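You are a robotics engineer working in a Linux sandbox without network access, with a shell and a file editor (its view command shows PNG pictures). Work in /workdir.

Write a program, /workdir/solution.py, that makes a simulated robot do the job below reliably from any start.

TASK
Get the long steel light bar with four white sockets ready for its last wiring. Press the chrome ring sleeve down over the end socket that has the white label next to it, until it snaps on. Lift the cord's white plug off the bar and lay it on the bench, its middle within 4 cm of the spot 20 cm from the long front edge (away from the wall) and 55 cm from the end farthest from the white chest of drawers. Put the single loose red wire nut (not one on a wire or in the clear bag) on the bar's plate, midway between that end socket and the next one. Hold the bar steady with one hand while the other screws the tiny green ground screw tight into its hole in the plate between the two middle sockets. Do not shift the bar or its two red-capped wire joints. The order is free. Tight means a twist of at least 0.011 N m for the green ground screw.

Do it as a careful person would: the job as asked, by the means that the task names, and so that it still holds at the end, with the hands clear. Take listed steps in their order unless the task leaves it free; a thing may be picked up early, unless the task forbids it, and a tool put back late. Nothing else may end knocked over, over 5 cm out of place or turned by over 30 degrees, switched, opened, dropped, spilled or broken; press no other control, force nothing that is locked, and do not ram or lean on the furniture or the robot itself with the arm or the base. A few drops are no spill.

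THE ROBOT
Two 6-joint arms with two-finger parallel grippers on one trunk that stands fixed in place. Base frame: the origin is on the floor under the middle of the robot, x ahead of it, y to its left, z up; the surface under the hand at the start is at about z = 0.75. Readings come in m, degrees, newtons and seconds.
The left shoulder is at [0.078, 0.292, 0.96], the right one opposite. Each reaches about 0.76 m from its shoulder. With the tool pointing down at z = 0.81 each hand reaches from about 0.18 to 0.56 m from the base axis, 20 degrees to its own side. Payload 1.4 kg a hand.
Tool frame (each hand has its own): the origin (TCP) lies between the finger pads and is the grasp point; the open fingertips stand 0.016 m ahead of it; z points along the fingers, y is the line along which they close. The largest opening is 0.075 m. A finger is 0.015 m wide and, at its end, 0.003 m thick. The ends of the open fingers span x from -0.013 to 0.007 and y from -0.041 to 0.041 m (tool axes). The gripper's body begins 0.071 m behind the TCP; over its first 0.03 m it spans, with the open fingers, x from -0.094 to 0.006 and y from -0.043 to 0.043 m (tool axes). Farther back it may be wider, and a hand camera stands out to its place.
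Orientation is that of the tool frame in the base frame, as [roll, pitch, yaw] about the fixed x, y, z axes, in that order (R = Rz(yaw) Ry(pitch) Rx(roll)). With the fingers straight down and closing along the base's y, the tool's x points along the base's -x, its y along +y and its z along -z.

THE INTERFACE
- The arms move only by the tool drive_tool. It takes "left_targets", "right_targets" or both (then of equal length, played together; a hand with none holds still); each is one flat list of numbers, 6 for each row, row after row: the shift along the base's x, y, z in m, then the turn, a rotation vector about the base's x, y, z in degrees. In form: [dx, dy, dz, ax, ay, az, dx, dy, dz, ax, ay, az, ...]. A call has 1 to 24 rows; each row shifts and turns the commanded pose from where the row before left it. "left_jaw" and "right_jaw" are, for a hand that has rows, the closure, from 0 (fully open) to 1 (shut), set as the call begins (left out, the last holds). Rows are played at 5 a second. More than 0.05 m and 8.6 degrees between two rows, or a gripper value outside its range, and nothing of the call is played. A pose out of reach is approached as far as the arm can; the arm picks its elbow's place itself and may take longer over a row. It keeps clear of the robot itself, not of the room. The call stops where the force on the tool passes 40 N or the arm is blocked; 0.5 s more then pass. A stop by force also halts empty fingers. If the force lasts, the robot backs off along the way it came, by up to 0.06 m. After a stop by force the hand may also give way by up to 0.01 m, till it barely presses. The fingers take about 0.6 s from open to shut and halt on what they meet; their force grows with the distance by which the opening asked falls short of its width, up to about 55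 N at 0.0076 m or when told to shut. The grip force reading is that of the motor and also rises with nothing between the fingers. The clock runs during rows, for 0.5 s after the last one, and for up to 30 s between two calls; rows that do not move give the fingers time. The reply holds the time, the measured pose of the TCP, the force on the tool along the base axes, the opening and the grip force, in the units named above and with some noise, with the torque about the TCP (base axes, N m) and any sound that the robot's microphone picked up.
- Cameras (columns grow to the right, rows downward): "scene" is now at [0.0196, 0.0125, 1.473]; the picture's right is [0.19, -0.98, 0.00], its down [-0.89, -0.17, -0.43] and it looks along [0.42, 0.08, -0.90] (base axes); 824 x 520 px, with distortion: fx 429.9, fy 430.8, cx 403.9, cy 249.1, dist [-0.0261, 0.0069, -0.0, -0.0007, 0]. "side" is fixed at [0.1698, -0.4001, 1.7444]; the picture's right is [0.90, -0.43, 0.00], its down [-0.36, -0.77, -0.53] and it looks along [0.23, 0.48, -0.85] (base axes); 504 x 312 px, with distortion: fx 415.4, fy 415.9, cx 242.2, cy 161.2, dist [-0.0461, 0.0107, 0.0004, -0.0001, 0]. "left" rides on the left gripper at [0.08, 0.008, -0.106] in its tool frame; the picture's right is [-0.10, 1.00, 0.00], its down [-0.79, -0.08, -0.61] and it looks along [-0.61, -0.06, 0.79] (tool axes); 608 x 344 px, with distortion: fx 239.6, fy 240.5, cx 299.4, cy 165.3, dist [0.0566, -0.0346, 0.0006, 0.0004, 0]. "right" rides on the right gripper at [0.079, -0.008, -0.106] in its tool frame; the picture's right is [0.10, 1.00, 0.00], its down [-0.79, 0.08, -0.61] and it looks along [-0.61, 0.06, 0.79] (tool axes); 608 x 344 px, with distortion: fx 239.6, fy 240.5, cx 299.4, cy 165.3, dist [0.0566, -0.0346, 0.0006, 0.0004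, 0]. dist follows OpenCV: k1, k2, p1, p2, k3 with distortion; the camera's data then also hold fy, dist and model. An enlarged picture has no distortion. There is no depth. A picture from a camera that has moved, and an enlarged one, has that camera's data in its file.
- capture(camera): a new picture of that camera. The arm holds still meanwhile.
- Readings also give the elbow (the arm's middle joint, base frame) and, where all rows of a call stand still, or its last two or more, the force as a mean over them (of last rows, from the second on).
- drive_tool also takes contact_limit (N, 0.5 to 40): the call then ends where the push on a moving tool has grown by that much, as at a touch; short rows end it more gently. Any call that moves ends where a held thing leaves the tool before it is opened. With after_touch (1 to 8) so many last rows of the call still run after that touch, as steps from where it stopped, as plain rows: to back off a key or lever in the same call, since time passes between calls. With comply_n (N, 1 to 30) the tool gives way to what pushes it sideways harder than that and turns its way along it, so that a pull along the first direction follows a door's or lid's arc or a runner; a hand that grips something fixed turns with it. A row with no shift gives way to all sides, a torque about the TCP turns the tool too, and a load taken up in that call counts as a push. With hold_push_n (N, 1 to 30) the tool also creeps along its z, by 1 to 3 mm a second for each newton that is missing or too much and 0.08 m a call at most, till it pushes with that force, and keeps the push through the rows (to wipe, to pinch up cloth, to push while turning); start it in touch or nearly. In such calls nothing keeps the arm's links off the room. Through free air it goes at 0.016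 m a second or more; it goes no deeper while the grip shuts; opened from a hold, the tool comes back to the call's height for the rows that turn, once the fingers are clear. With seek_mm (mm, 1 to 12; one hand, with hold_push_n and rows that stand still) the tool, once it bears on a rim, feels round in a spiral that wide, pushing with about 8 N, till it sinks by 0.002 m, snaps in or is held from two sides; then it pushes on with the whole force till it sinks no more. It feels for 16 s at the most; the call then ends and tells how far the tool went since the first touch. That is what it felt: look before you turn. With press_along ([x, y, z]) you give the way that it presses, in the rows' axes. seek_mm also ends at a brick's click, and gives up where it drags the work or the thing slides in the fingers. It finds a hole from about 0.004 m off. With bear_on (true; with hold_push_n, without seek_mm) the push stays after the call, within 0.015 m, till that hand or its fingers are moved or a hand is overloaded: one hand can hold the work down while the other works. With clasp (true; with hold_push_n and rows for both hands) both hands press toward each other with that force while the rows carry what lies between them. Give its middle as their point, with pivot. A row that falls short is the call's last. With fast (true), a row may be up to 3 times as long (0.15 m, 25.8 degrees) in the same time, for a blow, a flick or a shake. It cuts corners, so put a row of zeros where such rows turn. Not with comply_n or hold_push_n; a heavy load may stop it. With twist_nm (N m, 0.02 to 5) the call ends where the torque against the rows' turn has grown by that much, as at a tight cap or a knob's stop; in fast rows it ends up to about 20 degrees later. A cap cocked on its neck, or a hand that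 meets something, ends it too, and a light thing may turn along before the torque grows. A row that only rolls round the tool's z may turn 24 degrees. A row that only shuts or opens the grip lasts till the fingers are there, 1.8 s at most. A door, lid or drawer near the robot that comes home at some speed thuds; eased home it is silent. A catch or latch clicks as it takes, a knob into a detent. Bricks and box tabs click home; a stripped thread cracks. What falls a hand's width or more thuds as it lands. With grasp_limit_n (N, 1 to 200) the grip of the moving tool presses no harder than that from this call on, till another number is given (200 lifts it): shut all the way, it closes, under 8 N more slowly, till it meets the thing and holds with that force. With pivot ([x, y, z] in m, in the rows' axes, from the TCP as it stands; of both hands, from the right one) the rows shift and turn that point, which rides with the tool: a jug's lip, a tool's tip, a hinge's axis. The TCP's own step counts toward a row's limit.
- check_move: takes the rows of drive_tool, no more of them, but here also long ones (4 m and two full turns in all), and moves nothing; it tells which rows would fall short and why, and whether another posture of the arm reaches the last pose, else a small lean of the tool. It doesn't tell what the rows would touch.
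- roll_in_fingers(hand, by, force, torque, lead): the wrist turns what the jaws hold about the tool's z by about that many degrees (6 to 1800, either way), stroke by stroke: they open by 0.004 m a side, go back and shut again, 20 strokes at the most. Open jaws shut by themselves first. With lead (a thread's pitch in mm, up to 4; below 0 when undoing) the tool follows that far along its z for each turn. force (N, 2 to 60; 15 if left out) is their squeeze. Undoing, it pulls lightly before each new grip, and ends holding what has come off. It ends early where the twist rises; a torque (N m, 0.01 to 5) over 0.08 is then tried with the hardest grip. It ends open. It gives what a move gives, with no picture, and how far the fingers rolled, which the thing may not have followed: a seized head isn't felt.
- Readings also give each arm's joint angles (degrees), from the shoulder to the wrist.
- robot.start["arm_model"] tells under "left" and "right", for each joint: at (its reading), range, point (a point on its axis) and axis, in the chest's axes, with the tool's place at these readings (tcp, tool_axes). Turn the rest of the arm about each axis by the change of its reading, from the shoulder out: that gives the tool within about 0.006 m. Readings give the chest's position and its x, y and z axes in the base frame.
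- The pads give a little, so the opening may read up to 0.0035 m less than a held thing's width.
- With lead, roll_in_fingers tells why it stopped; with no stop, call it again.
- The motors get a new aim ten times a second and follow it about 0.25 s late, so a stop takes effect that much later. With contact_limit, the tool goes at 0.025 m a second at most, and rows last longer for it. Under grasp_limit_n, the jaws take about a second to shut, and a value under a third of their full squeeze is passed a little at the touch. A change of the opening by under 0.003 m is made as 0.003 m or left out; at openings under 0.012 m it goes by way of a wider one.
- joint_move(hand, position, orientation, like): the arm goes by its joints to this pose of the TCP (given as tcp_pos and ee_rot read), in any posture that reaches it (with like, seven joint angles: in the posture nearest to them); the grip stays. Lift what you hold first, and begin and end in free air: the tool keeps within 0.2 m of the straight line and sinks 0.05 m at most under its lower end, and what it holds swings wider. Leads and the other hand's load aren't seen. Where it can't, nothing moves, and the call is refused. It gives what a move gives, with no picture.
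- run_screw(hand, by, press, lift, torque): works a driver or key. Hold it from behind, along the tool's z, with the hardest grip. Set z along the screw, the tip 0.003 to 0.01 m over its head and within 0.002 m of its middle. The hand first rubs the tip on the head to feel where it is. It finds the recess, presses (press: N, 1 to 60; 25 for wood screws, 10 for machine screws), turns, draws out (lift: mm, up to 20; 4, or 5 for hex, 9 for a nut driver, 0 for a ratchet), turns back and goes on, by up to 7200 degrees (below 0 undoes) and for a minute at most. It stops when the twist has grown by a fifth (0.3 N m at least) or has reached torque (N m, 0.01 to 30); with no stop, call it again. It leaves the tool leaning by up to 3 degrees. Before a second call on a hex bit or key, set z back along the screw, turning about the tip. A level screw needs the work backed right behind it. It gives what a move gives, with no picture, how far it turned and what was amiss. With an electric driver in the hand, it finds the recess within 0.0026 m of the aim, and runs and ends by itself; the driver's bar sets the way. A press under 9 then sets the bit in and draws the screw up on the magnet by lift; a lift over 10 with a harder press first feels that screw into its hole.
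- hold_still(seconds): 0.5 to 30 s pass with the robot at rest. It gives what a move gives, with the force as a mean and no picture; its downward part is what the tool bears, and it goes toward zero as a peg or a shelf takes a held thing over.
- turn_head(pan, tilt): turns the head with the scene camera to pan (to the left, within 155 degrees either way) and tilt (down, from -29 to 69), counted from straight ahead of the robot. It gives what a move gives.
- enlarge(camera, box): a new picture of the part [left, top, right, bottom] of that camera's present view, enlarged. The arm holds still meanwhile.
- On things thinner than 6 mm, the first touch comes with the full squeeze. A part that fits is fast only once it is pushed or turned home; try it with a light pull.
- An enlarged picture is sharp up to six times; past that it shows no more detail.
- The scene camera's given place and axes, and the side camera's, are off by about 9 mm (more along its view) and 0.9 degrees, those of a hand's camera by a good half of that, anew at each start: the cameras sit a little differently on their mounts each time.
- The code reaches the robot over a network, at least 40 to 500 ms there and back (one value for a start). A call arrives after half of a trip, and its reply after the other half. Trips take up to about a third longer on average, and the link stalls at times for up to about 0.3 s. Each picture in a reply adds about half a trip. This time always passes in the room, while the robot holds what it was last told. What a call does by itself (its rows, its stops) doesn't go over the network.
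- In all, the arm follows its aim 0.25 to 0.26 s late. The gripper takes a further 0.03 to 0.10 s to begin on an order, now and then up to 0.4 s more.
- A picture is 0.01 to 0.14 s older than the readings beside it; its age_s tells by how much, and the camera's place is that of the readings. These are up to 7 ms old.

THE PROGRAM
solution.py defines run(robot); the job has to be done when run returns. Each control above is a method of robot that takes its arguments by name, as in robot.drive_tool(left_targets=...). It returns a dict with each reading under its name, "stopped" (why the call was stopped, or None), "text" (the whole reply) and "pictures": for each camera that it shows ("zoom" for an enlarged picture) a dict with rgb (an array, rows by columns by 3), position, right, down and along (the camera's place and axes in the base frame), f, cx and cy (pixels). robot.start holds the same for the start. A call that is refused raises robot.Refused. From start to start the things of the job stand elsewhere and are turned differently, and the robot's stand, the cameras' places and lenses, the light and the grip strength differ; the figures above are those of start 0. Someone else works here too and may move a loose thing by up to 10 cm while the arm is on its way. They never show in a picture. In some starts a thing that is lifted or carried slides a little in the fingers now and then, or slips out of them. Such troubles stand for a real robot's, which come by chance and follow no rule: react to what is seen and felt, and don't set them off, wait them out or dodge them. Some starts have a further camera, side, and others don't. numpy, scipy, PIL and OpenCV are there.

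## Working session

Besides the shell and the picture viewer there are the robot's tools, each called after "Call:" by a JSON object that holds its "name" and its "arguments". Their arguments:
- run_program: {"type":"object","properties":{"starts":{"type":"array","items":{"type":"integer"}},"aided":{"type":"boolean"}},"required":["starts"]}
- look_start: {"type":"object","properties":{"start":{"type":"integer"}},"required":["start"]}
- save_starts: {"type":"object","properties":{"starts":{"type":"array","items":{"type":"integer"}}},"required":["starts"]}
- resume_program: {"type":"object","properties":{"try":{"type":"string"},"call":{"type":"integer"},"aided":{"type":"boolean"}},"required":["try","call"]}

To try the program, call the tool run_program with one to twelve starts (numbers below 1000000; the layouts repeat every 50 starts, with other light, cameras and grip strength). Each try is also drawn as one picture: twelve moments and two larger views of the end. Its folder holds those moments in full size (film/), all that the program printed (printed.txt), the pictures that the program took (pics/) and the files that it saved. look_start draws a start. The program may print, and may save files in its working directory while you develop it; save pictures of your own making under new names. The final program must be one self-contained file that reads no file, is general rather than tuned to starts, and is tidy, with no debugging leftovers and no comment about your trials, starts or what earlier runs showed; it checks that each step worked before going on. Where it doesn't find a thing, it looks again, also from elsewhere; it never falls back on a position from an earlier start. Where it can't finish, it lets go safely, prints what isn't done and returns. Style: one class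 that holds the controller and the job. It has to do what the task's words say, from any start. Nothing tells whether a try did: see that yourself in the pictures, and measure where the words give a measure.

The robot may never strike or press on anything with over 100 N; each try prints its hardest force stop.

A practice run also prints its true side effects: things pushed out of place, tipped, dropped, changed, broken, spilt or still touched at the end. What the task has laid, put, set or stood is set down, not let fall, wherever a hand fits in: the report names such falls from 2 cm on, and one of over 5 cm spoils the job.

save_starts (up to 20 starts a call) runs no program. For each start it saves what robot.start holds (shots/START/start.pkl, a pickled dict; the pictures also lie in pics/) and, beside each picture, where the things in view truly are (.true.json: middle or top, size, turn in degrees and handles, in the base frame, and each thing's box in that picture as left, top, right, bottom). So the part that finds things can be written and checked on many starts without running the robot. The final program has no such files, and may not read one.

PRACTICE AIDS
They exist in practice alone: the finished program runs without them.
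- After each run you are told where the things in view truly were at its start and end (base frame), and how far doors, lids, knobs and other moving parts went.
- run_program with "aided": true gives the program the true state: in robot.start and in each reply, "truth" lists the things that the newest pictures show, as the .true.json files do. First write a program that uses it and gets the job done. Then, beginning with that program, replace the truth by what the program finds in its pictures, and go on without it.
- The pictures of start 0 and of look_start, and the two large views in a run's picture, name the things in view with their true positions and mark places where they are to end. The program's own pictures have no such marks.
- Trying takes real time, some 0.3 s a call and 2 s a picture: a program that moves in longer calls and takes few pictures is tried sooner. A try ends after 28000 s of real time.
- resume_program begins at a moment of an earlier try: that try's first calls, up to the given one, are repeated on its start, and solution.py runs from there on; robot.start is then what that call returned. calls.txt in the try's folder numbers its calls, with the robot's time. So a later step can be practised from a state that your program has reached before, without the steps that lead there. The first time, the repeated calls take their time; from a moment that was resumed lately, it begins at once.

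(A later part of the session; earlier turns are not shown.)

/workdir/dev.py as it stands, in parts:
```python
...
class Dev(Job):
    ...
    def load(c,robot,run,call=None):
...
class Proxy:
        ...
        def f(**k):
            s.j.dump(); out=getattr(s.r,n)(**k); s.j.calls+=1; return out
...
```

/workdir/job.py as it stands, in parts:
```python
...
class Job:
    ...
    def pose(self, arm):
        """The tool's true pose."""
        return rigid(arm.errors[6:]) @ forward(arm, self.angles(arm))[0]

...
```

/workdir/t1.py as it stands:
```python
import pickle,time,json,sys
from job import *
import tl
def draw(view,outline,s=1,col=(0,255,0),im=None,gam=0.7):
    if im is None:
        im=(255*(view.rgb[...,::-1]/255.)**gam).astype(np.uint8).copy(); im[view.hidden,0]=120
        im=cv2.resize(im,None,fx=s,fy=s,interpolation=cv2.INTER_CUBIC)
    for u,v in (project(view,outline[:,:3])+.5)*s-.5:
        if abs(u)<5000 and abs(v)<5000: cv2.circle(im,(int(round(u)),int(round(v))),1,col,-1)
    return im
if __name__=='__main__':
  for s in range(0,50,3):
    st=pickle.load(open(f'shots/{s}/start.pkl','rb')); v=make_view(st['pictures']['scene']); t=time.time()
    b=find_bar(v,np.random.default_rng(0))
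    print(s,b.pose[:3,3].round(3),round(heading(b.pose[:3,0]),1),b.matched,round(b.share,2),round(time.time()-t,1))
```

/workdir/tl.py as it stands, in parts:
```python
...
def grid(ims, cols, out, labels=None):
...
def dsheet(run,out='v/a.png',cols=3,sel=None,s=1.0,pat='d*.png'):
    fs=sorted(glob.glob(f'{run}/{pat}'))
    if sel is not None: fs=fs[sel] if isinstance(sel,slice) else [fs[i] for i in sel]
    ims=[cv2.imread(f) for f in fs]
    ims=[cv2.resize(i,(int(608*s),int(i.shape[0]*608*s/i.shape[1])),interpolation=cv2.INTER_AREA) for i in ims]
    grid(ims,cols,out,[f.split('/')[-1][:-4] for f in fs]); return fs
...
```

```bash
cd /workdir; cat dev.py; echo ------; cat tl.py; echo ------; cat solution.py; echo -----
```

```text
import sys,pickle,time
sys.path.insert(0,'/workdir')
import job
from job import *
from t1 import draw
np.set_printoptions(precision=4,suppress=True,linewidth=160)
_fit=job.fit
LAST={}
def fit2(*a,**k):
    r=_fit(*a,**k); LAST['fit']=r; return r
job.fit=fit2
class Dev(Job):
    n=0
    def snap(s,view,tag,outline=None,pts=None):
        s.n+=1
        im=draw(view,np.zeros((0,7)) if outline is None else outline)
        if pts is not None:
            for u,v in project(view,np.atleast_2d(pts)): cv2.drawMarker(im,(int(round(u)),int(round(v))),(0,0,255),cv2.MARKER_CROSS,12,1)
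        cv2.imwrite(f'd{s.n:03d}_{tag}.png',im); pickle.dump(view,open(f'd{s.n:03d}_{tag}.pkl','wb'))
    def locate(s,arm,view=None):
        t=time.time(); v=super().locate(arm,view); r=LAST['fit']
        print(f'  locate#{s.n+1}',arm.name,v.located,r.matched,round(r.share,2),'tw',(r.twist[:3]*1000).round(1),np.degrees(r.twist[3:]).round(2),'err',np.degrees(arm.errors[:6]).round(1),(arm.errors[6:]*1000).round(1),round(time.time()-t,1))
        s.snap(v,'loc',bar_outline(s.bar,v)); return v
    def show(s,arm,tag=''):
        P=s.pose(arm); r=s.now
        print(tag,'t',r['time_s'],'tip',(s.tip(arm)*1000).round(1),'z',P[:3,2].round(3),'yaw',round(heading(-P[:3,0]),1),'F',r[arm.name+'_ft_force'],'w',r[arm.name+'_width'],r[arm.name+'_grasp_force'],'q',np.degrees(s.angles(arm)).round(0),r.get('stopped'))
    def settle(s,arm,goal,*a,**k):
        s.goal=goal; s.hist=[]; r=super().settle(arm,goal,*a,**k); s.goal=None; print('  settled',r,len(s.hist),' '.join(s.hist[-4:])); return r
    goal=None
    def play(s,arm,rows,*a,**k):
        r=super().play(arm,rows,*a,**k)
        if s.goal is not None: s.hist.append('(%.1f %.1f %.1f)'%tuple((s.tip(arm)-put(s.goal,TIP*UP))*1000))
        return r
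    def scene(s,at,tag,zoom=6):
        w=make_view(s.robot.capture(camera='scene')['pictures']['scene']); v=s.enlarged('scene',w,at,zoom); s.snap(v,tag); return v
    def debug(s,view,tag,outline=None,r=None):
        s.snap(view,tag,outline)
        if r is not None: print(f'  {tag}#{s.n}',r.matched,round(r.share,2),(r.pose[:3,3]*1000).round(1),round(heading(r.pose[:3,0]),1))
    def __init__(s,robot):
        super().__init__(robot); s.calls=0; s.robot=Proxy(robot,s)
    def dump(s):
        import os,copy
        os.makedirs('st',exist_ok=True)
        d={k:v for k,v in s.__dict__.items() if k not in('robot','goal')}
        d['now']={k:v for k,v in s.now.items() if k not in('pictures','truth')}
        class P(pickle.Pickler):
            def persistent_id(self,o):
                if isinstance(o,np.ndarray) and o.size>100000:
                    import hashlib; h=hashlib.md5(o.tobytes()).hexdigest(); f=f'/workdir/heavy/{h}.npy'
                    if not os.path.exists(f): np.save(f,o)
                    return f
        with open(f'st/{s.calls}.pkl','wb') as f: P(f).dump(d)
    @classmethod
    def load(c,robot,run,call=None):
        class U(pickle.Unpickler):
            def persistent_load(self,f): return np.load(f)
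        s=c.__new__(c)
        if call is None: s.__dict__.update(pickle.load(open(run,'rb'))); s.calls=13
        else:
            import glob
            s.__dict__.update(U(open(glob.glob(f'/workdir/runs/{run:03d}_*/st/{call}.pkl')[0],'rb')).load())
        s.robot=Proxy(robot,s); return s
    def mark(s,tag): s.dump(); print('== MARK',tag,s.calls)
class Proxy:
    def __init__(s,r,j): s.r=r; s.j=j; s.start=r.start; s.Refused=getattr(r,'Refused',Exception)
    def __getattr__(s,n):
        def f(**k):
            s.j.dump(); out=getattr(s.r,n)(**k); s.j.calls+=1; return out
        return f
def truth(r,*names):
    out=[]
    for t in r.get('truth',[]) or []:
        if any(n in t['name'] for n in names): out.append({k:v for k,v in t.items() if k not in('box','boxes')})
    return out
TB=rigid([0.50675,0.0695,0.75],about_z(-84.2))
def w0(j,p): return put(j.bar@np.linalg.inv(TB),p)

def tscrew(j,name='green'):
    r=j.robot.capture(camera='left')
    return [(t['centre'],t.get('yaw'),t.get('tilt')) for t in r.get('truth',[]) if name in t['name']]

def brief(r):
    keys=('time_s','left_','right_','chest','head')
    return ' | '.join(l for l in r['text'].split('\n') if not l.startswith(keys))[:700]
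def wires(j,cam='scene'):
    r=j.robot.capture(camera=cam); out=[]
    for t in r.get('truth',[]):
        if t['name'] in('wire nut','extension cord plug','vanity light bar','split cord end','spare wire nut'): out.append(f"{t['name'][-6:]} {t['centre']} {t.get('yaw')} {t.get('tilt')}")
    return '; '.join(sorted(out))
------
import cv2, numpy as np, json, pickle, glob
def crop(path, box=None, s=3, out='v/a.png', interp=cv2.INTER_CUBIC):
    im=cv2.imread(path)
    if box: im=im[box[1]:box[3],box[0]:box[2]]
    im=cv2.resize(im,None,fx=s,fy=s,interpolation=interp)
    if out: cv2.imwrite(out,im)
    return im
def grid(ims, cols, out, labels=None):
    h=max(i.shape[0] for i in ims); w=max(i.shape[1] for i in ims)
    rows=(len(ims)+cols-1)//cols
    g=np.zeros((rows*h,cols*w,3),np.uint8)
    for k,i in enumerate(ims):
        r,c=divmod(k,cols)
        if i.ndim==2: i=cv2.cvtColor(i,cv2.COLOR_GRAY2BGR)
        g[r*h:r*h+i.shape[0],c*w:c*w+i.shape[1]]=i
        if labels: cv2.putText(g,str(labels[k]),(c*w+4,r*h+16),cv2.FONT_HERSHEY_SIMPLEX,0.55,(0,255,255),1,cv2.LINE_AA)
    cv2.imwrite(out,g)
def plot(series, out=None, W=600, H=330, title='', lines=True):
    im=np.full((H,W,3),255,np.uint8)
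    X=np.concatenate([np.asarray(s[0],float) for s in series]); Y=np.concatenate([np.asarray(s[1],float) for s in series])
    x0,x1,y0,y1=X.min(),X.max()+1e-9,Y.min(),Y.max()+1e-9
    f=lambda x,y:(int(55+(x-x0)/(x1-x0)*(W-70)),int(H-25-(y-y0)/(y1-y0)*(H-50)))
    for t in np.linspace(0,1,5):
        y=y0+t*(y1-y0); x=x0+t*(x1-x0)
        cv2.line(im,f(x0,y),f(x1,y),(220,220,220)); cv2.putText(im,f'{y:.3g}',(2,f(x0,y)[1]),0,0.4,(0,0,0))
        cv2.line(im,f(x,y0),f(x,y1),(220,220,220)); cv2.putText(im,f'{x:.3g}',(f(x,y0)[0]-15,H-5),0,0.4,(0,0,0))
    cols=[(200,0,0),(0,0,220),(0,150,0),(0,140,255),(160,0,160),(100,100,100)]
    for k,(xs,ys) in enumerate(series):
        P=[f(x,y) for x,y in zip(xs,ys)]
        for i,p in enumerate(P):
            cv2.circle(im,p,2,cols[k%6],-1)
            if i and lines: cv2.line(im,P[i-1],p,cols[k%6],1,cv2.LINE_AA)
    cv2.putText(im,title,(60,15),0,0.5,(0,0,0))
    if out: cv2.imwrite(out,im)
    return im
def sheet(run,out='v/b.png',cols=3,sel=None,s=1.0,kinds=None):
    fs=sorted(f for f in glob.glob(f'{run}/pics/*.png') if '/000_' not in f and (kinds is None or any(k in f.split('/')[-1] for k in kinds)))
    if sel is not None: fs=fs[sel] if isinstance(sel,slice) else [fs[i] for i in sel]
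    ims=[cv2.imread(f) for f in fs]
    ims=[cv2.resize(i,(int(608*s),int(i.shape[0]*608*s/i.shape[1])),interpolation=cv2.INTER_AREA) for i in ims]
    grid(ims,cols,out,[f.split('/')[-1][:-4] for f in fs]); return fs
def dsheet(run,out='v/a.png',cols=3,sel=None,s=1.0,pat='d*.png'):
    fs=sorted(glob.glob(f'{run}/{pat}'))
    if sel is not None: fs=fs[sel] if isinstance(sel,slice) else [fs[i] for i in sel]
    ims=[cv2.imread(f) for f in fs]
    ims=[cv2.resize(i,(int(608*s),int(i.shape[0]*608*s/i.shape[1])),interpolation=cv2.INTER_AREA) for i in ims]
    grid(ims,cols,out,[f.split('/')[-1][:-4] for f in fs]); return fs
def last(k=1): return sorted(glob.glob('/workdir/runs/*'))[-k]
------
import sys
sys.path.insert(0,'/workdir')
from dev import *
def run(robot):
    j=Dev.load(robot,32,61); L=j.left; R=j.right
    def go(q,y,lean=None):
        P=j.upright(R,w0(j,q),y) if lean is None else tool_at(w0(j,q),y,lean,y+81)
        j.move(R,P,step=.01); print(q,wires(j).replace('ht bar','')[:0],[(t['centre'],t.get('yaw')) for t in j.robot.capture(camera='scene')['truth'] if t['name'] in('wire nut','extension cord plug')])
    def pic(): j.scene(w0(j,[.42,-.03,.75]),'scene',1.9)
    go([.485,-.055,.773],-50,15); go([.468,-.10,.778],-78,15); go([.455,-.17,.785],-90,15); pic(); go([.445,-.25,.78],-94,8); go([.445,-.25,.752],-94,8)
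    j.set_jaws(R,.04); j.move(R,rigid([0,0,.07])@j.pose(R),step=.012); j.park(R); pic()
    j.mark('stage1')
-----
```

```bash
cd /workdir; sed -n 358,458p job.py; cat t1.py; cat t7.py | head -40
```

```text
    kernel = (doubled(offsets) * (band / band.sum())[..., None]).astype(np.float32)
    return sum(cv2.filter2D(directions[..., k], -1, kernel[..., k]) for k in range(2))


def find_bar(view, random):
    """The bar's pose from four rings in a row; its label and holes tell which way round it lies."""
    step = 2 * MM
    grid = level_grid((0.5, 0), (0.4, 0.7), step, BENCH + SOCKET_TOP)
    rings = cv2.dilate(np.clip(ring_response(view, grid, [16 * MM]), 0, 0.5), np.ones((3, 3)))
    guesses = []
    for yaw in np.arange(0, 180, 1.0):
        total = sum(cv2.warpAffine(rings, np.c_[np.eye(2), -x / step * level(yaw)[:2]], rings.shape[::-1])
                    for x in SOCKETS)
        guesses.append((total.max(), yaw, grid[np.unravel_index(total.argmax(), total.shape)]))
    guesses.sort(key=lambda guess: -guess[0])
    best, tried = None, []
    for _, yaw, middle in guesses:
        if any(abs(wrap(yaw - other, 180)) < 6 and size(middle - place) < 0.03 for other, place in tried):
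            continue
        tried.append((yaw, middle))
        for way in (0, 180):
            pose = rigid(middle - SOCKET_TOP * UP, about_z(yaw + way))
            result = fit(view, bar_outline(pose, view), middle, np.diag([4, 4, 8, 15, 15, 15]) * MM, random, 2000)
            if best is None or result.matched > best.matched:
                best, best.pose = result, result.motion @ pose
        if len(tried) == 3:
            break
    return best


def blobs(mask):
    """The connected parts of a mask, the largest first, each as an array of its pixels."""
    count, labels = cv2.connectedComponents(mask.astype(np.uint8))
    areas = np.bincount(labels.ravel())
    order = sorted(range(1, count), key=lambda k: -areas[k])[:40]
    return [np.argwhere(labels == k)[:, ::-1].astype(float) for k in order]


def greenness(view):
    r, g, _ = np.moveaxis(cv2.GaussianBlur(view.rgb.astype(np.float32), (0, 0), 0.7 + view.f / 2000), 2, 0)
    lead = (g - r) / (g + r + 10)
    return lead - np.median(lead)


def fit_screw(view, guess, turn, random):
    """Fits the screw's head, about as far off as the guess, to the green patch of a close picture."""
    green = greenness(view)
    marks = np.argwhere((green > max(0.03, 0.3 * np.percentile(green, 99.5))) & ~view.hidden)[:, ::-1]
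    if len(marks) < 30:
        return None
    view.tint = 30 * green
    ray = rays(view, np.median(marks, 0))
    ray /= size(ray)
    top = view.pose[:3, 3] + ray * size(guess - view.pose[:3, 3]) + 0.5 * MM * turn[:, 2]
    spread = np.diag([0.8 * MM, 0.8 * MM, 0.8 * MM, 0.01, 0.01, 0.2])
    spread[:3, :3] += 2 * MM * np.outer(ray, ray)
    best = None
    for yaw in (0, 20, 40):
        pose = rigid(top, turn @ about_z(yaw))
        result = fit(view, screw_outline(pose, view), top, spread, random, 4000, 1.3)
        if best is None or result.matched > best.matched:
            best, best.pose = result, result.motion @ pose
    return best


def pad_corner(view, guess, inward):
    """The pixel of a dark fingertip's inner corner in front of a plain, bright ground, or None."""
    grey = cv2.resize(view.rgb.astype(np.float32).mean(2), None, fx=3, fy=3, interpolation=cv2.INTER_CUBIC)
    column, row = np.meshgrid(np.arange(grey.shape[1]), np.arange(grey.shape[0]))
    window = (np.abs(column - 3 * guess[0]) < 0.33 * view.f) & (np.abs(row - 3 * guess[1]) < 0.33 * view.f)
    dark, bright = np.percentile(grey[window], [1, 60])
    _, labels = cv2.connectedComponents(((grey < (dark + bright) / 2) & window).astype(np.uint8))
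    foot = labels[row[window].max()]
    if bright < dark + 40 or not foot.any():
        return None
    finger = labels == np.bincount(foot[foot > 0]).argmax()
    corner = np.argmax(np.where(finger, 0.8 * inward * column - row, -np.inf))
    x, y = column.flat[corner], row.flat[corner]
    ground = (np.hypot(column - x, row - y) < 0.09 * view.f) & (row < y - 0.02 * view.f)
    if not ground.any() or grey[ground].min() < dark + 0.7 * (bright - dark):
        return None
    return (np.array([x, y]) + 0.5) / 3 - 0.5


def gripper_hulls(width):
    """Corner points of the two fingers and of the gripper's body."""
    finger = np.array([(6, 0, 16), (-8, 0, 16), (6, 4, 16), (-8, 4, 16), (-39, 0, -21), (-59, 0, -47),
                       (6, 9, -15), (6, 18, -32), (6, 24, -64), (6, 0, -64), (-59, 24, -64)]) * MM
    body = np.array([(x, y, z) for x in (-94, 6) for y in (-43, 43) for z in (-68, -80)]) * MM
    return [(finger + [0, width / 2, 0]) * [1, side, 1] for side in (-1, 1)] + [body]


class Job:
    def __init__(self, robot):
        self.robot = robot
        self.now = dict(robot.start)
        self.random = np.random.default_rng(0)
        self.left, self.right = self.model_arm("left"), self.model_arm("right")
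        self.bar = None

    # ------------------------------------------------------------ the arms
import pickle,time,json,sys
from job import *
import tl
def draw(view,outline,s=1,col=(0,255,0),im=None,gam=0.7):
    if im is None:
        im=(255*(view.rgb[...,::-1]/255.)**gam).astype(np.uint8).copy(); im[view.hidden,0]=120
        im=cv2.resize(im,None,fx=s,fy=s,interpolation=cv2.INTER_CUBIC)
    for u,v in (project(view,outline[:,:3])+.5)*s-.5:
        if abs(u)<5000 and abs(v)<5000: cv2.circle(im,(int(round(u)),int(round(v))),1,col,-1)
    return im
if __name__=='__main__':
  for s in range(0,50,3):
    st=pickle.load(open(f'shots/{s}/start.pkl','rb')); v=make_view(st['pictures']['scene']); t=time.time()
    b=find_bar(v,np.random.default_rng(0))
    print(s,b.pose[:3,3].round(3),round(heading(b.pose[:3,0]),1),b.matched,round(b.share,2),round(time.time()-t,1))
import pickle
from job import *
st=pickle.load(open('shots/0/start.pkl','rb')); j=Job(Record(start=st)); L,R=j.left,j.right
def lean(arm,p,yaw):
    try: return round(np.degrees(np.arccos(-j.upright(arm,np.array(p),yaw)[2,2])))
    except Failed: return -1
if __name__=='__main__':
  print(L.points[0],R.points[0],np.degrees(L.limits).round())
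  for sh in ((0,0),(0,-.05),(0,.05),(.05,0),(.05,.05)):
    o=np.r_[sh,0]; p=o+[.506,-.038,.758]; g=o+[.312,.195,.757]
    print(sh,'plug L',lean(L,p,-31),'R',lean(R,p,-31),round(j.bearing(R,p)),'| goal R',round(j.bearing(R,g)),[lean(R,g,y) for y in (-31,0,60,120,150)],'L',round(j.bearing(L,g)),[lean(L,g,y) for y in (-120,-31,60)],
      '| slack L',lean(L,o+[.44,-.16,.80],-50),'| nut goal R',[lean(R,o+[.52,-.076,.765],y) for y in (-84,-40,6,50,96)])
```

View /workdir/start0/pics/000_scene.png

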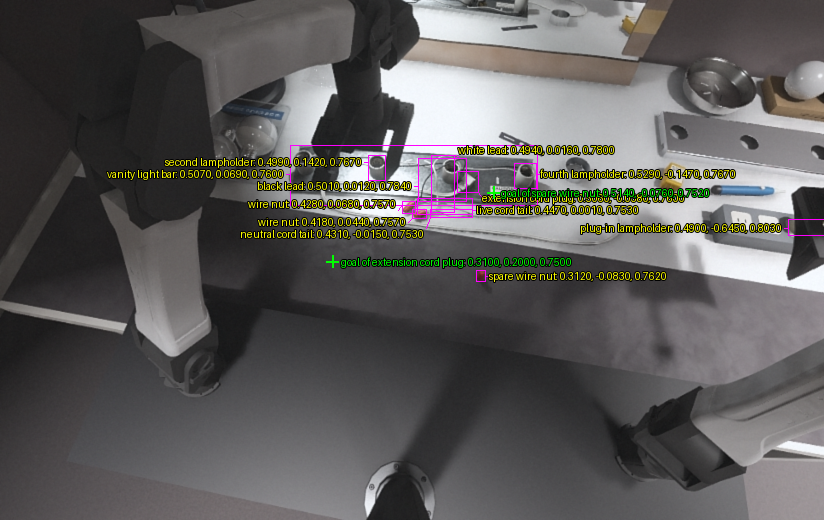

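```bash
cd /workdir; ls runs/033_start0 runs/033_start0/film; python3 -c "
import tl
tl.dsheet('runs/033_start0',cols=2,s=1.3)"
```

```text
runs/033_start0:
calls.txt
d021_scene.pkl
d021_scene.png
d022_scene.pkl
d022_scene.png
film
film.png
pics
printed.txt
solution.py
st

runs/033_start0/film:
00_67s.png
01_81s.png
02_94s.png
03_108s.png
04_114s.png
05_118s.png
06_118s.png
07_122s.png
08_126s.png
09_129s.png
10_139s.png
11_141s.png
```

```bash
cd /workdir; ls runs/031_start0/*.png runs/032_start0/*.png; cat runs/032_start0/solution.py; cat runs/033_start0/printed.txt; python3 -c "
import tl,cv2,glob
fs=sorted(glob.glob('runs/031_start0/d*scene*.png'))[:1]+sorted(glob.glob('runs/032_start0/d*scene*.png'))[-1:]+sorted(glob.glob('runs/033_start0/d*.png'))
print(fs)
tl.grid([cv2.imread(f) for f in fs],2,'v/a.png')"
```

```text
runs/031_start0/d003_loc.png
runs/031_start0/d004_plug.png
runs/031_start0/d005_loc.png
runs/031_start0/d006_plug.png
runs/031_start0/d007_loc.png
runs/031_start0/d008_plug.png
runs/031_start0/d009_loc.png
runs/031_start0/d010_plug.png
runs/031_start0/d011_loc.png
runs/031_start0/d012_plug.png
runs/031_start0/d013_leads.png
runs/031_start0/d014_scene.png
runs/031_start0/film.png
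runs/032_start0/d015_loc.png
runs/032_start0/d016_loc.png
runs/032_start0/d017_loc.png
runs/032_start0/d018_plug.png
runs/032_start0/d019_plug.png
runs/032_start0/d020_plug.png
runs/032_start0/d021_scene.png
runs/032_start0/d022_scene.png
runs/032_start0/d023_scene.png
runs/032_start0/d024_scene.png
runs/032_start0/d025_scene.png
runs/032_start0/d026_scene.png
runs/032_start0/d027_scene.png
runs/032_start0/film.png
import sys
sys.path.insert(0,'/workdir')
from dev import *
def run(robot):
    j=Dev.load(robot,31,33); L=j.left; R=j.right
    p=w0(j,[0.506,-0.038,0.7555]); yaw=-31
    G=tool_at(p,yaw,15,50); up=-G[:3,2]
    j.swing(R,rigid(.07*up)@G,width=.034); j.locate(R)
    j.move(R,rigid(.025*up)@G,step=.008); j.locate(R)
    j.settle(R,rigid(.015*up)@G,1.2*MM,3*MM); j.locate(R)
    j.settle(R,G,1.5*MM,2*MM); j.snap(j.look(R,p,2),'plug')
    j.play(R,np.zeros((6,6)),0,grasp_limit_n=20); j.show(R); j.snap(j.look(R,p,2),'plug')
    j.move(R,rigid(.03*up)@G,step=.008); j.show(R); j.snap(j.look(R,p,2),'plug'); print(wires(j))
    j.mark('lifted')
    for q,y in (([.49,-.04,.83],-20),([.46,.03,.84],10),([.41,.10,.83],40),([.36,.15,.81],60),([.312,.195,.78],60),([.312,.195,.757],60)):
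        j.move(R,j.upright(R,w0(j,q),y,15),step=.012); print(wires(j)); j.scene(w0(j,[.42,.09,.75]),'scene',2.6)
    j.set_jaws(R,.045); j.move(R,rigid([0,-.02,.06])@j.pose(R),step=.012); j.park(R); print(wires(j)); j.scene(w0(j,[.42,.09,.75]),'scene',2.6)
[0.485, -0.055, 0.773]  [([0.478, -0.054, 0.775], -140.0), ([0.418, 0.044, 0.757], -152.0), ([0.428, 0.068, 0.757], -127.0)]
[0.468, -0.1, 0.778]  [([0.467, -0.09, 0.778], -168.0), ([0.419, 0.044, 0.757], -152.0), ([0.428, 0.068, 0.757], -127.0)]
[0.455, -0.17, 0.785]  [([0.453, -0.163, 0.79], 180.0), ([0.419, 0.044, 0.757], -152.0)]
[0.445, -0.25, 0.78]  [([0.451, -0.243, 0.787], 175.0)]
[0.445, -0.25, 0.752]  [([0.448, -0.242, 0.758], 175.0)]
== MARK stage1 84
['runs/031_start0/d014_scene.png', 'runs/032_start0/d027_scene.png', 'runs/033_start0/d021_scene.png', 'runs/033_start0/d022_scene.png']
```

View /workdir/v/a.png

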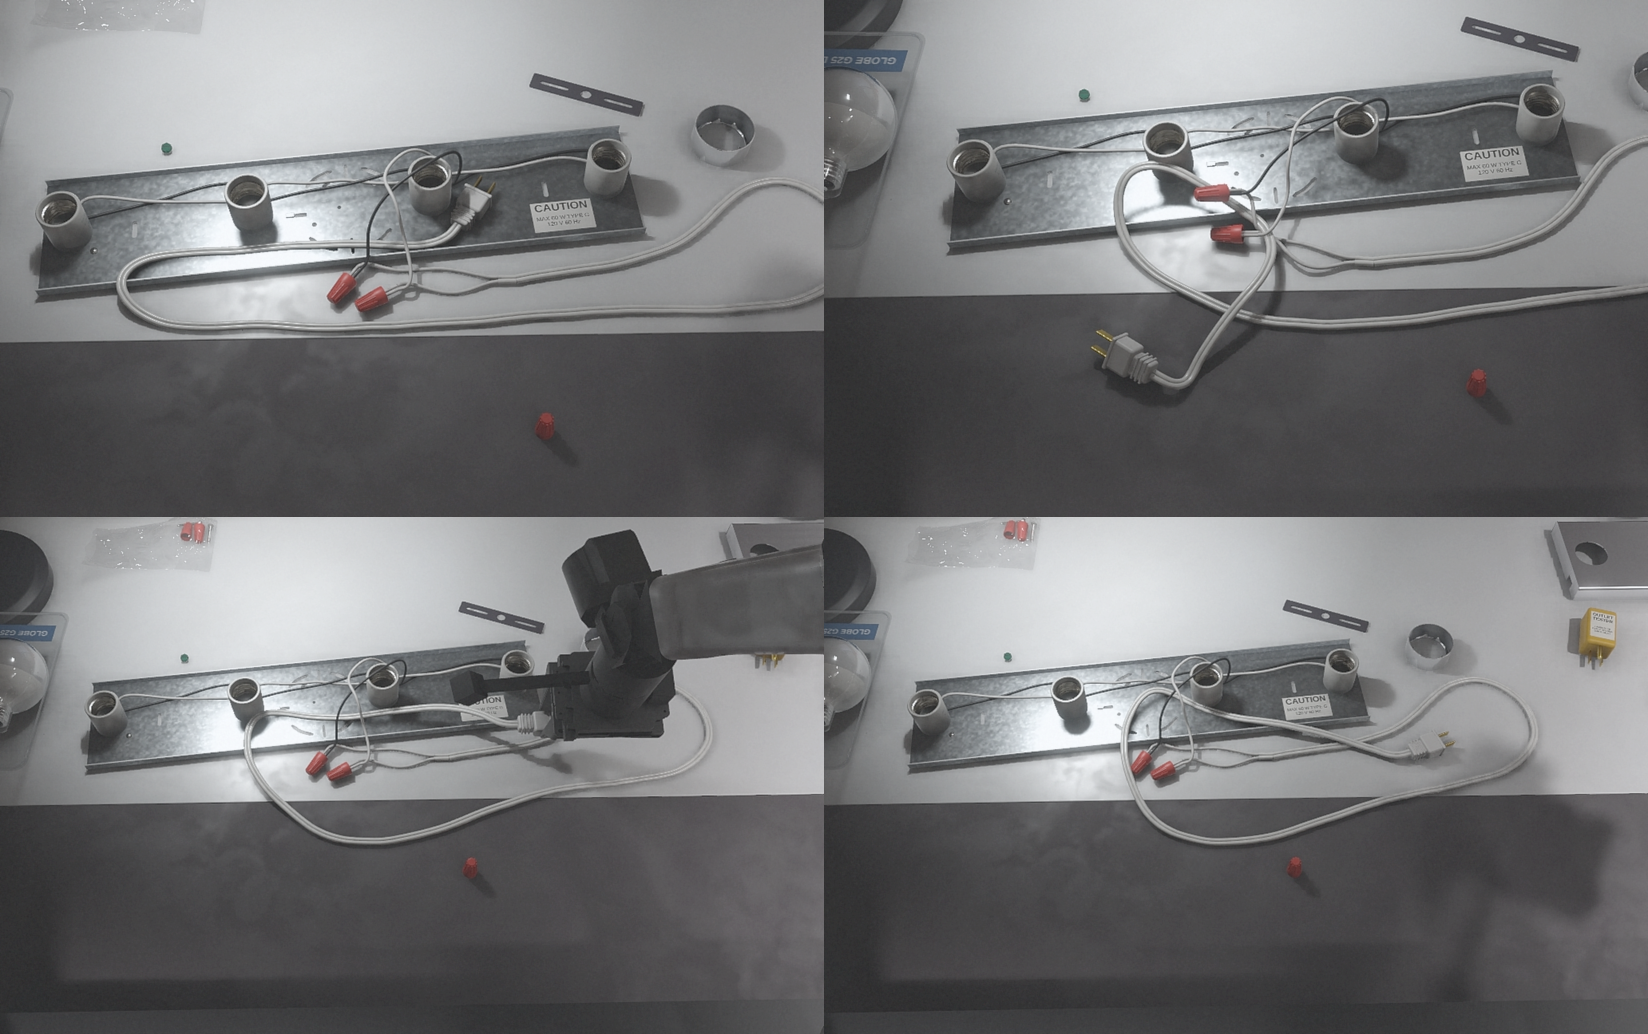

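```bash
cd /workdir; cat runs/031_start0/solution.py; python3 -c "
import tl,cv2,glob
fs=sorted(glob.glob('runs/031_start0/d*plug.png'))+['runs/031_start0/d013_leads.png']
tl.grid([cv2.imread(f) for f in fs],2,'v/a.png',[f[-14:] for f in fs])
import json
for t in json.load(open(glob.glob('shots/0/pics/*scene*true.json')[0])): print({k:v for k,v in t.items() if k not in ('box',)})
" | cut -c1-260
```

```text
import sys
sys.path.insert(0,'/workdir')
from dev import *
def run(robot):
    j=Dev.load(robot,'/workdir/runs/013_start0/state.pkl'); L=j.left; R=j.right
    p=w0(j,[0.506,-0.038,0.76])
    for arm,yaw,lean,off in ((L,-31,30,[0,0,.09]),(L,-70,28,[0,0,.08]),(R,-31,15,[0,0,.08]),(R,40,25,[0.02,0,.08]),(R,100,25,[0,0,.08])):
        if arm is R and yaw==-31: j.park(L)
        j.swing(arm,j.upright(arm,p+off,yaw,lean),width=OPEN); j.locate(arm)
        j.snap(j.look(arm,p,3),'plug',pts=p)
        if yaw==100: j.snap(j.look(arm,p+[-.03,.05,.01],1.6),'leads')
    j.park(R)
    j.scene(p+[-.05,.05,0],'scene',2.5)
    j.mark('end')Traceback (most recent call last):
  File "<string>", line 6, in <module>
    for t in json.load(open(glob.glob('shots/0/pics/*scene*true.json')[0])): print({k:v for k,v in t.items() if k not in ('box',)})
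                                                                                                   ^^^^^^^
AttributeError: 'str' object has no attribute 'items'
```

View /workdir/v/a.png

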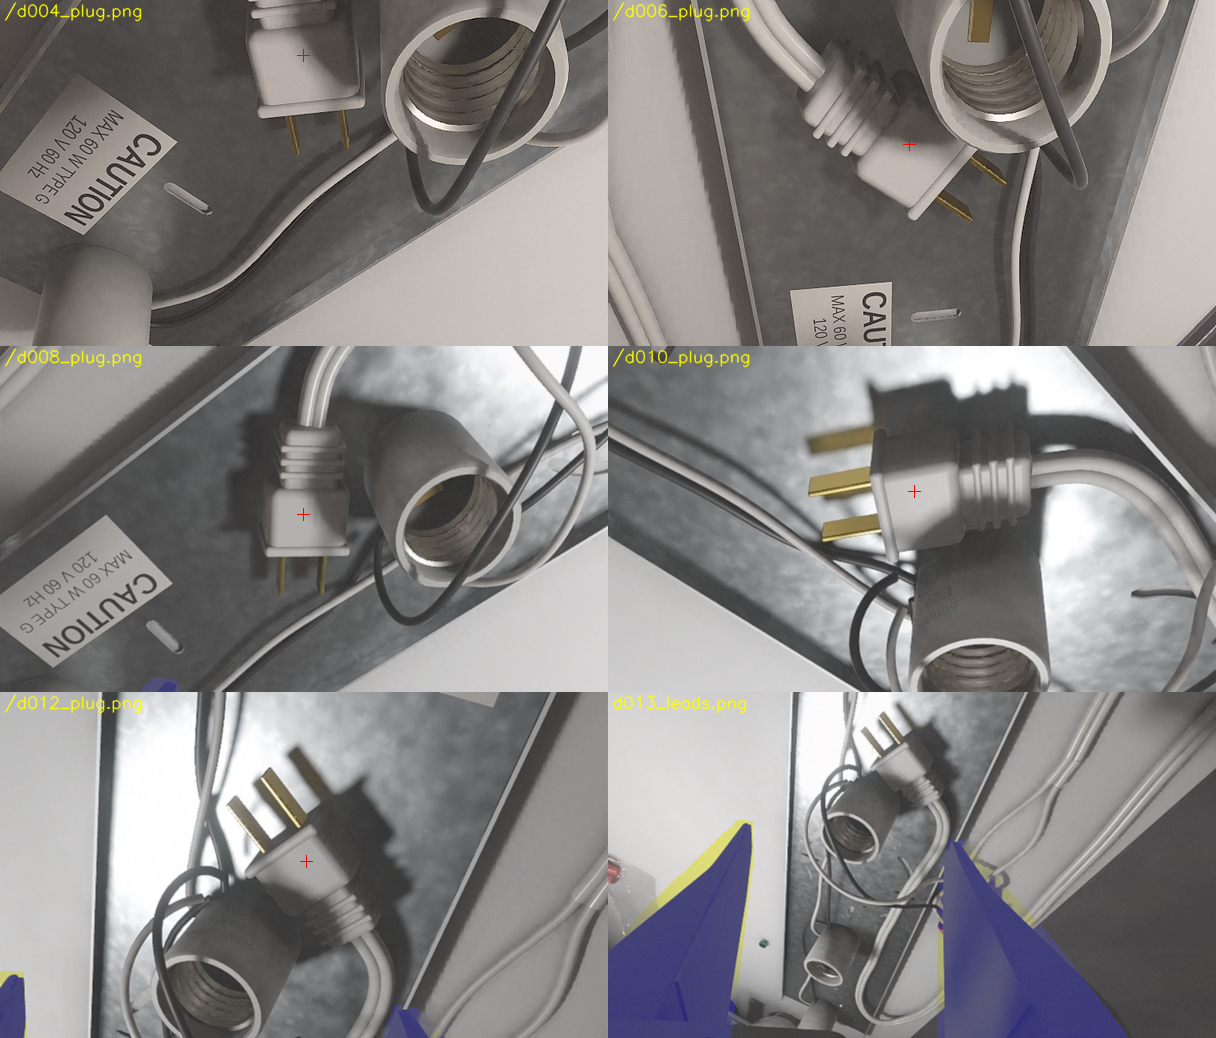

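```bash
cd /workdir; python3 -c "
import tl,cv2,glob,pickle
from job import *
a=pickle.load(open('runs/031_start0/d013_leads.pkl','rb')); b=pickle.load(open('runs/031_start0/d014_scene.pkl','rb'))
g=lambda v:(255*(v.rgb[...,::-1]/255.)**.8).astype(np.uint8)
A=cv2.resize(g(a)[20:300,180:420],None,fx=3,fy=3,interpolation=cv2.INTER_CUBIC)
B=cv2.resize(g(b)[110:340,290:520],None,fx=3.6,fy=3.6,interpolation=cv2.INTER_CUBIC)
tl.grid([A,B],2,'v/a.png'); print(A.shape,B.shape)
print(a.pose.round(3),b.pose.round(3))
import json
d=json.load(open(glob.glob('shots/0/pics/*scene*true.json')[0]))
for k in d:
  if isinstance(d[k],list):
    for t in d[k]: print({k:v for k,v in t.items() if k not in ('box',)})
" | cut -c1-260
```

```text
(840, 720, 3) (828, 828, 3)
[[-0.888 -0.449  0.099  0.506]
 [-0.231  0.622  0.748 -0.13 ]
 [-0.398  0.641 -0.656  0.935]
 [ 0.     0.     0.     1.   ]] [[-1.000e-03 -8.480e-01  5.300e-01  3.000e-02]
 [-1.000e+00  1.000e-03 -1.000e-03 -0.000e+00]
 [-0.000e+00 -5.300e-01 -8.480e-01  1.481e+00]
 [ 0.000e+00  0.000e+00  0.000e+00  1.000e+00]]
{'name': 'fourth lampholder', 'centre': [0.529, -0.147, 0.767], 'moves': 'turns', 'axis': [0.0, 0.0, 1.0], 'pivot': [0.529, -0.147, 0.75], 'now': 0.0, 'shut_open': [-2.0, 2.0]}
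{'name': 'extension cord plug', 'centre': [0.506, -0.038, 0.76], 'size': [0.023, 0.015, 0.05], 'yaw': -121.0, 'tilt': 90, 'foot_top_z': [0.752, 0.767]}
{'name': 'bench top', 'top': [0.46, -0.11, 0.75], 'size': [1.7, 0.69], 'yaw': -90.0}
{'name': 'spare wire nut', 'centre': [0.312, -0.083, 0.762], 'size': [0.014, 0.014, 0.024], 'yaw': -38.0, 'tilt': 0, 'foot_top_z': [0.75, 0.774]}
{'name': 'light bar last gap', 'top': [0.514, -0.076, 0.752], 'size': [0.1, 0.08], 'yaw': -84.0}
{'name': 'vanity light bar', 'centre': [0.507, 0.069, 0.76], 'size': [0.482, 0.106, 0.02], 'yaw': -84.0, 'tilt': 0, 'foot_top_z': [0.75, 0.77]}
{'name': 'wire nut', 'centre': [0.428, 0.068, 0.757], 'size': [0.014, 0.014, 0.024], 'yaw': -127.0, 'tilt': 90, 'foot_top_z': [0.75, 0.764]}
{'name': 'black wire splice', 'centre': [0.437, 0.062, 0.757], 'size': [0.006, 0.003, 0.027], 'yaw': -127.0, 'tilt': 90, 'foot_top_z': [0.756, 0.758]}
{'name': 'wire nut', 'centre': [0.418, 0.044, 0.757], 'size': [0.014, 0.014, 0.024], 'yaw': -152.0, 'tilt': 90, 'foot_top_z': [0.75, 0.764]}
{'name': 'white wire splice', 'centre': [0.423, 0.035, 0.757], 'size': [0.006, 0.003, 0.027], 'yaw': -152.0, 'tilt': 90, 'foot_top_z': [0.756, 0.758]}
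{'name': 'second lampholder', 'centre': [0.499, 0.142, 0.767], 'moves': 'turns', 'axis': [0.0, 0.0, 1.0], 'pivot': [0.499, 0.142, 0.75], 'now': 0.0, 'shut_open': [-2.0, 2.0]}
{'name': 'white lead', 'centre': [0.494, 0.016, 0.78], 'corners': [[0.539, 0.011, 0.788], [0.428, 0.023, 0.757], [0.428, 0.018, 0.759], [0.534, -0.013, 0.765]], 'top_z': 0.797}
{'name': 'black lead', 'centre': [0.501, 0.012, 0.784], 'corners': [[0.534, -0.028, 0.781], [0.447, 0.052, 0.757], [0.447, 0.052, 0.757], [0.534, -0.028, 0.776]], 'top_z': 0.802}
{'name': 'live cord tail', 'centre': [0.447, 0.001, 0.753], 'corners': [[0.449, 0.055, 0.757], [0.449, 0.055, 0.757], [0.44, -0.055, 0.753], [0.44, -0.055, 0.753]], 'top_z': 0.757}
{'name': 'plug-in lampholder', 'centre': [0.49, -0.645, 0.803], 'size': [0.035, 0.035, 0.057], 'yaw': -90.0, 'tilt': 0, 'foot_top_z': [0.774, 0.831]}
{'name': 'neutral cord tail', 'centre': [0.431, -0.015, 0.753], 'corners': [[0.436, -0.055, 0.753], [0.431, 0.024, 0.757], [0.431, 0.024, 0.757], [0.436, -0.055, 0.753]], 'top_z': 0.757}
```

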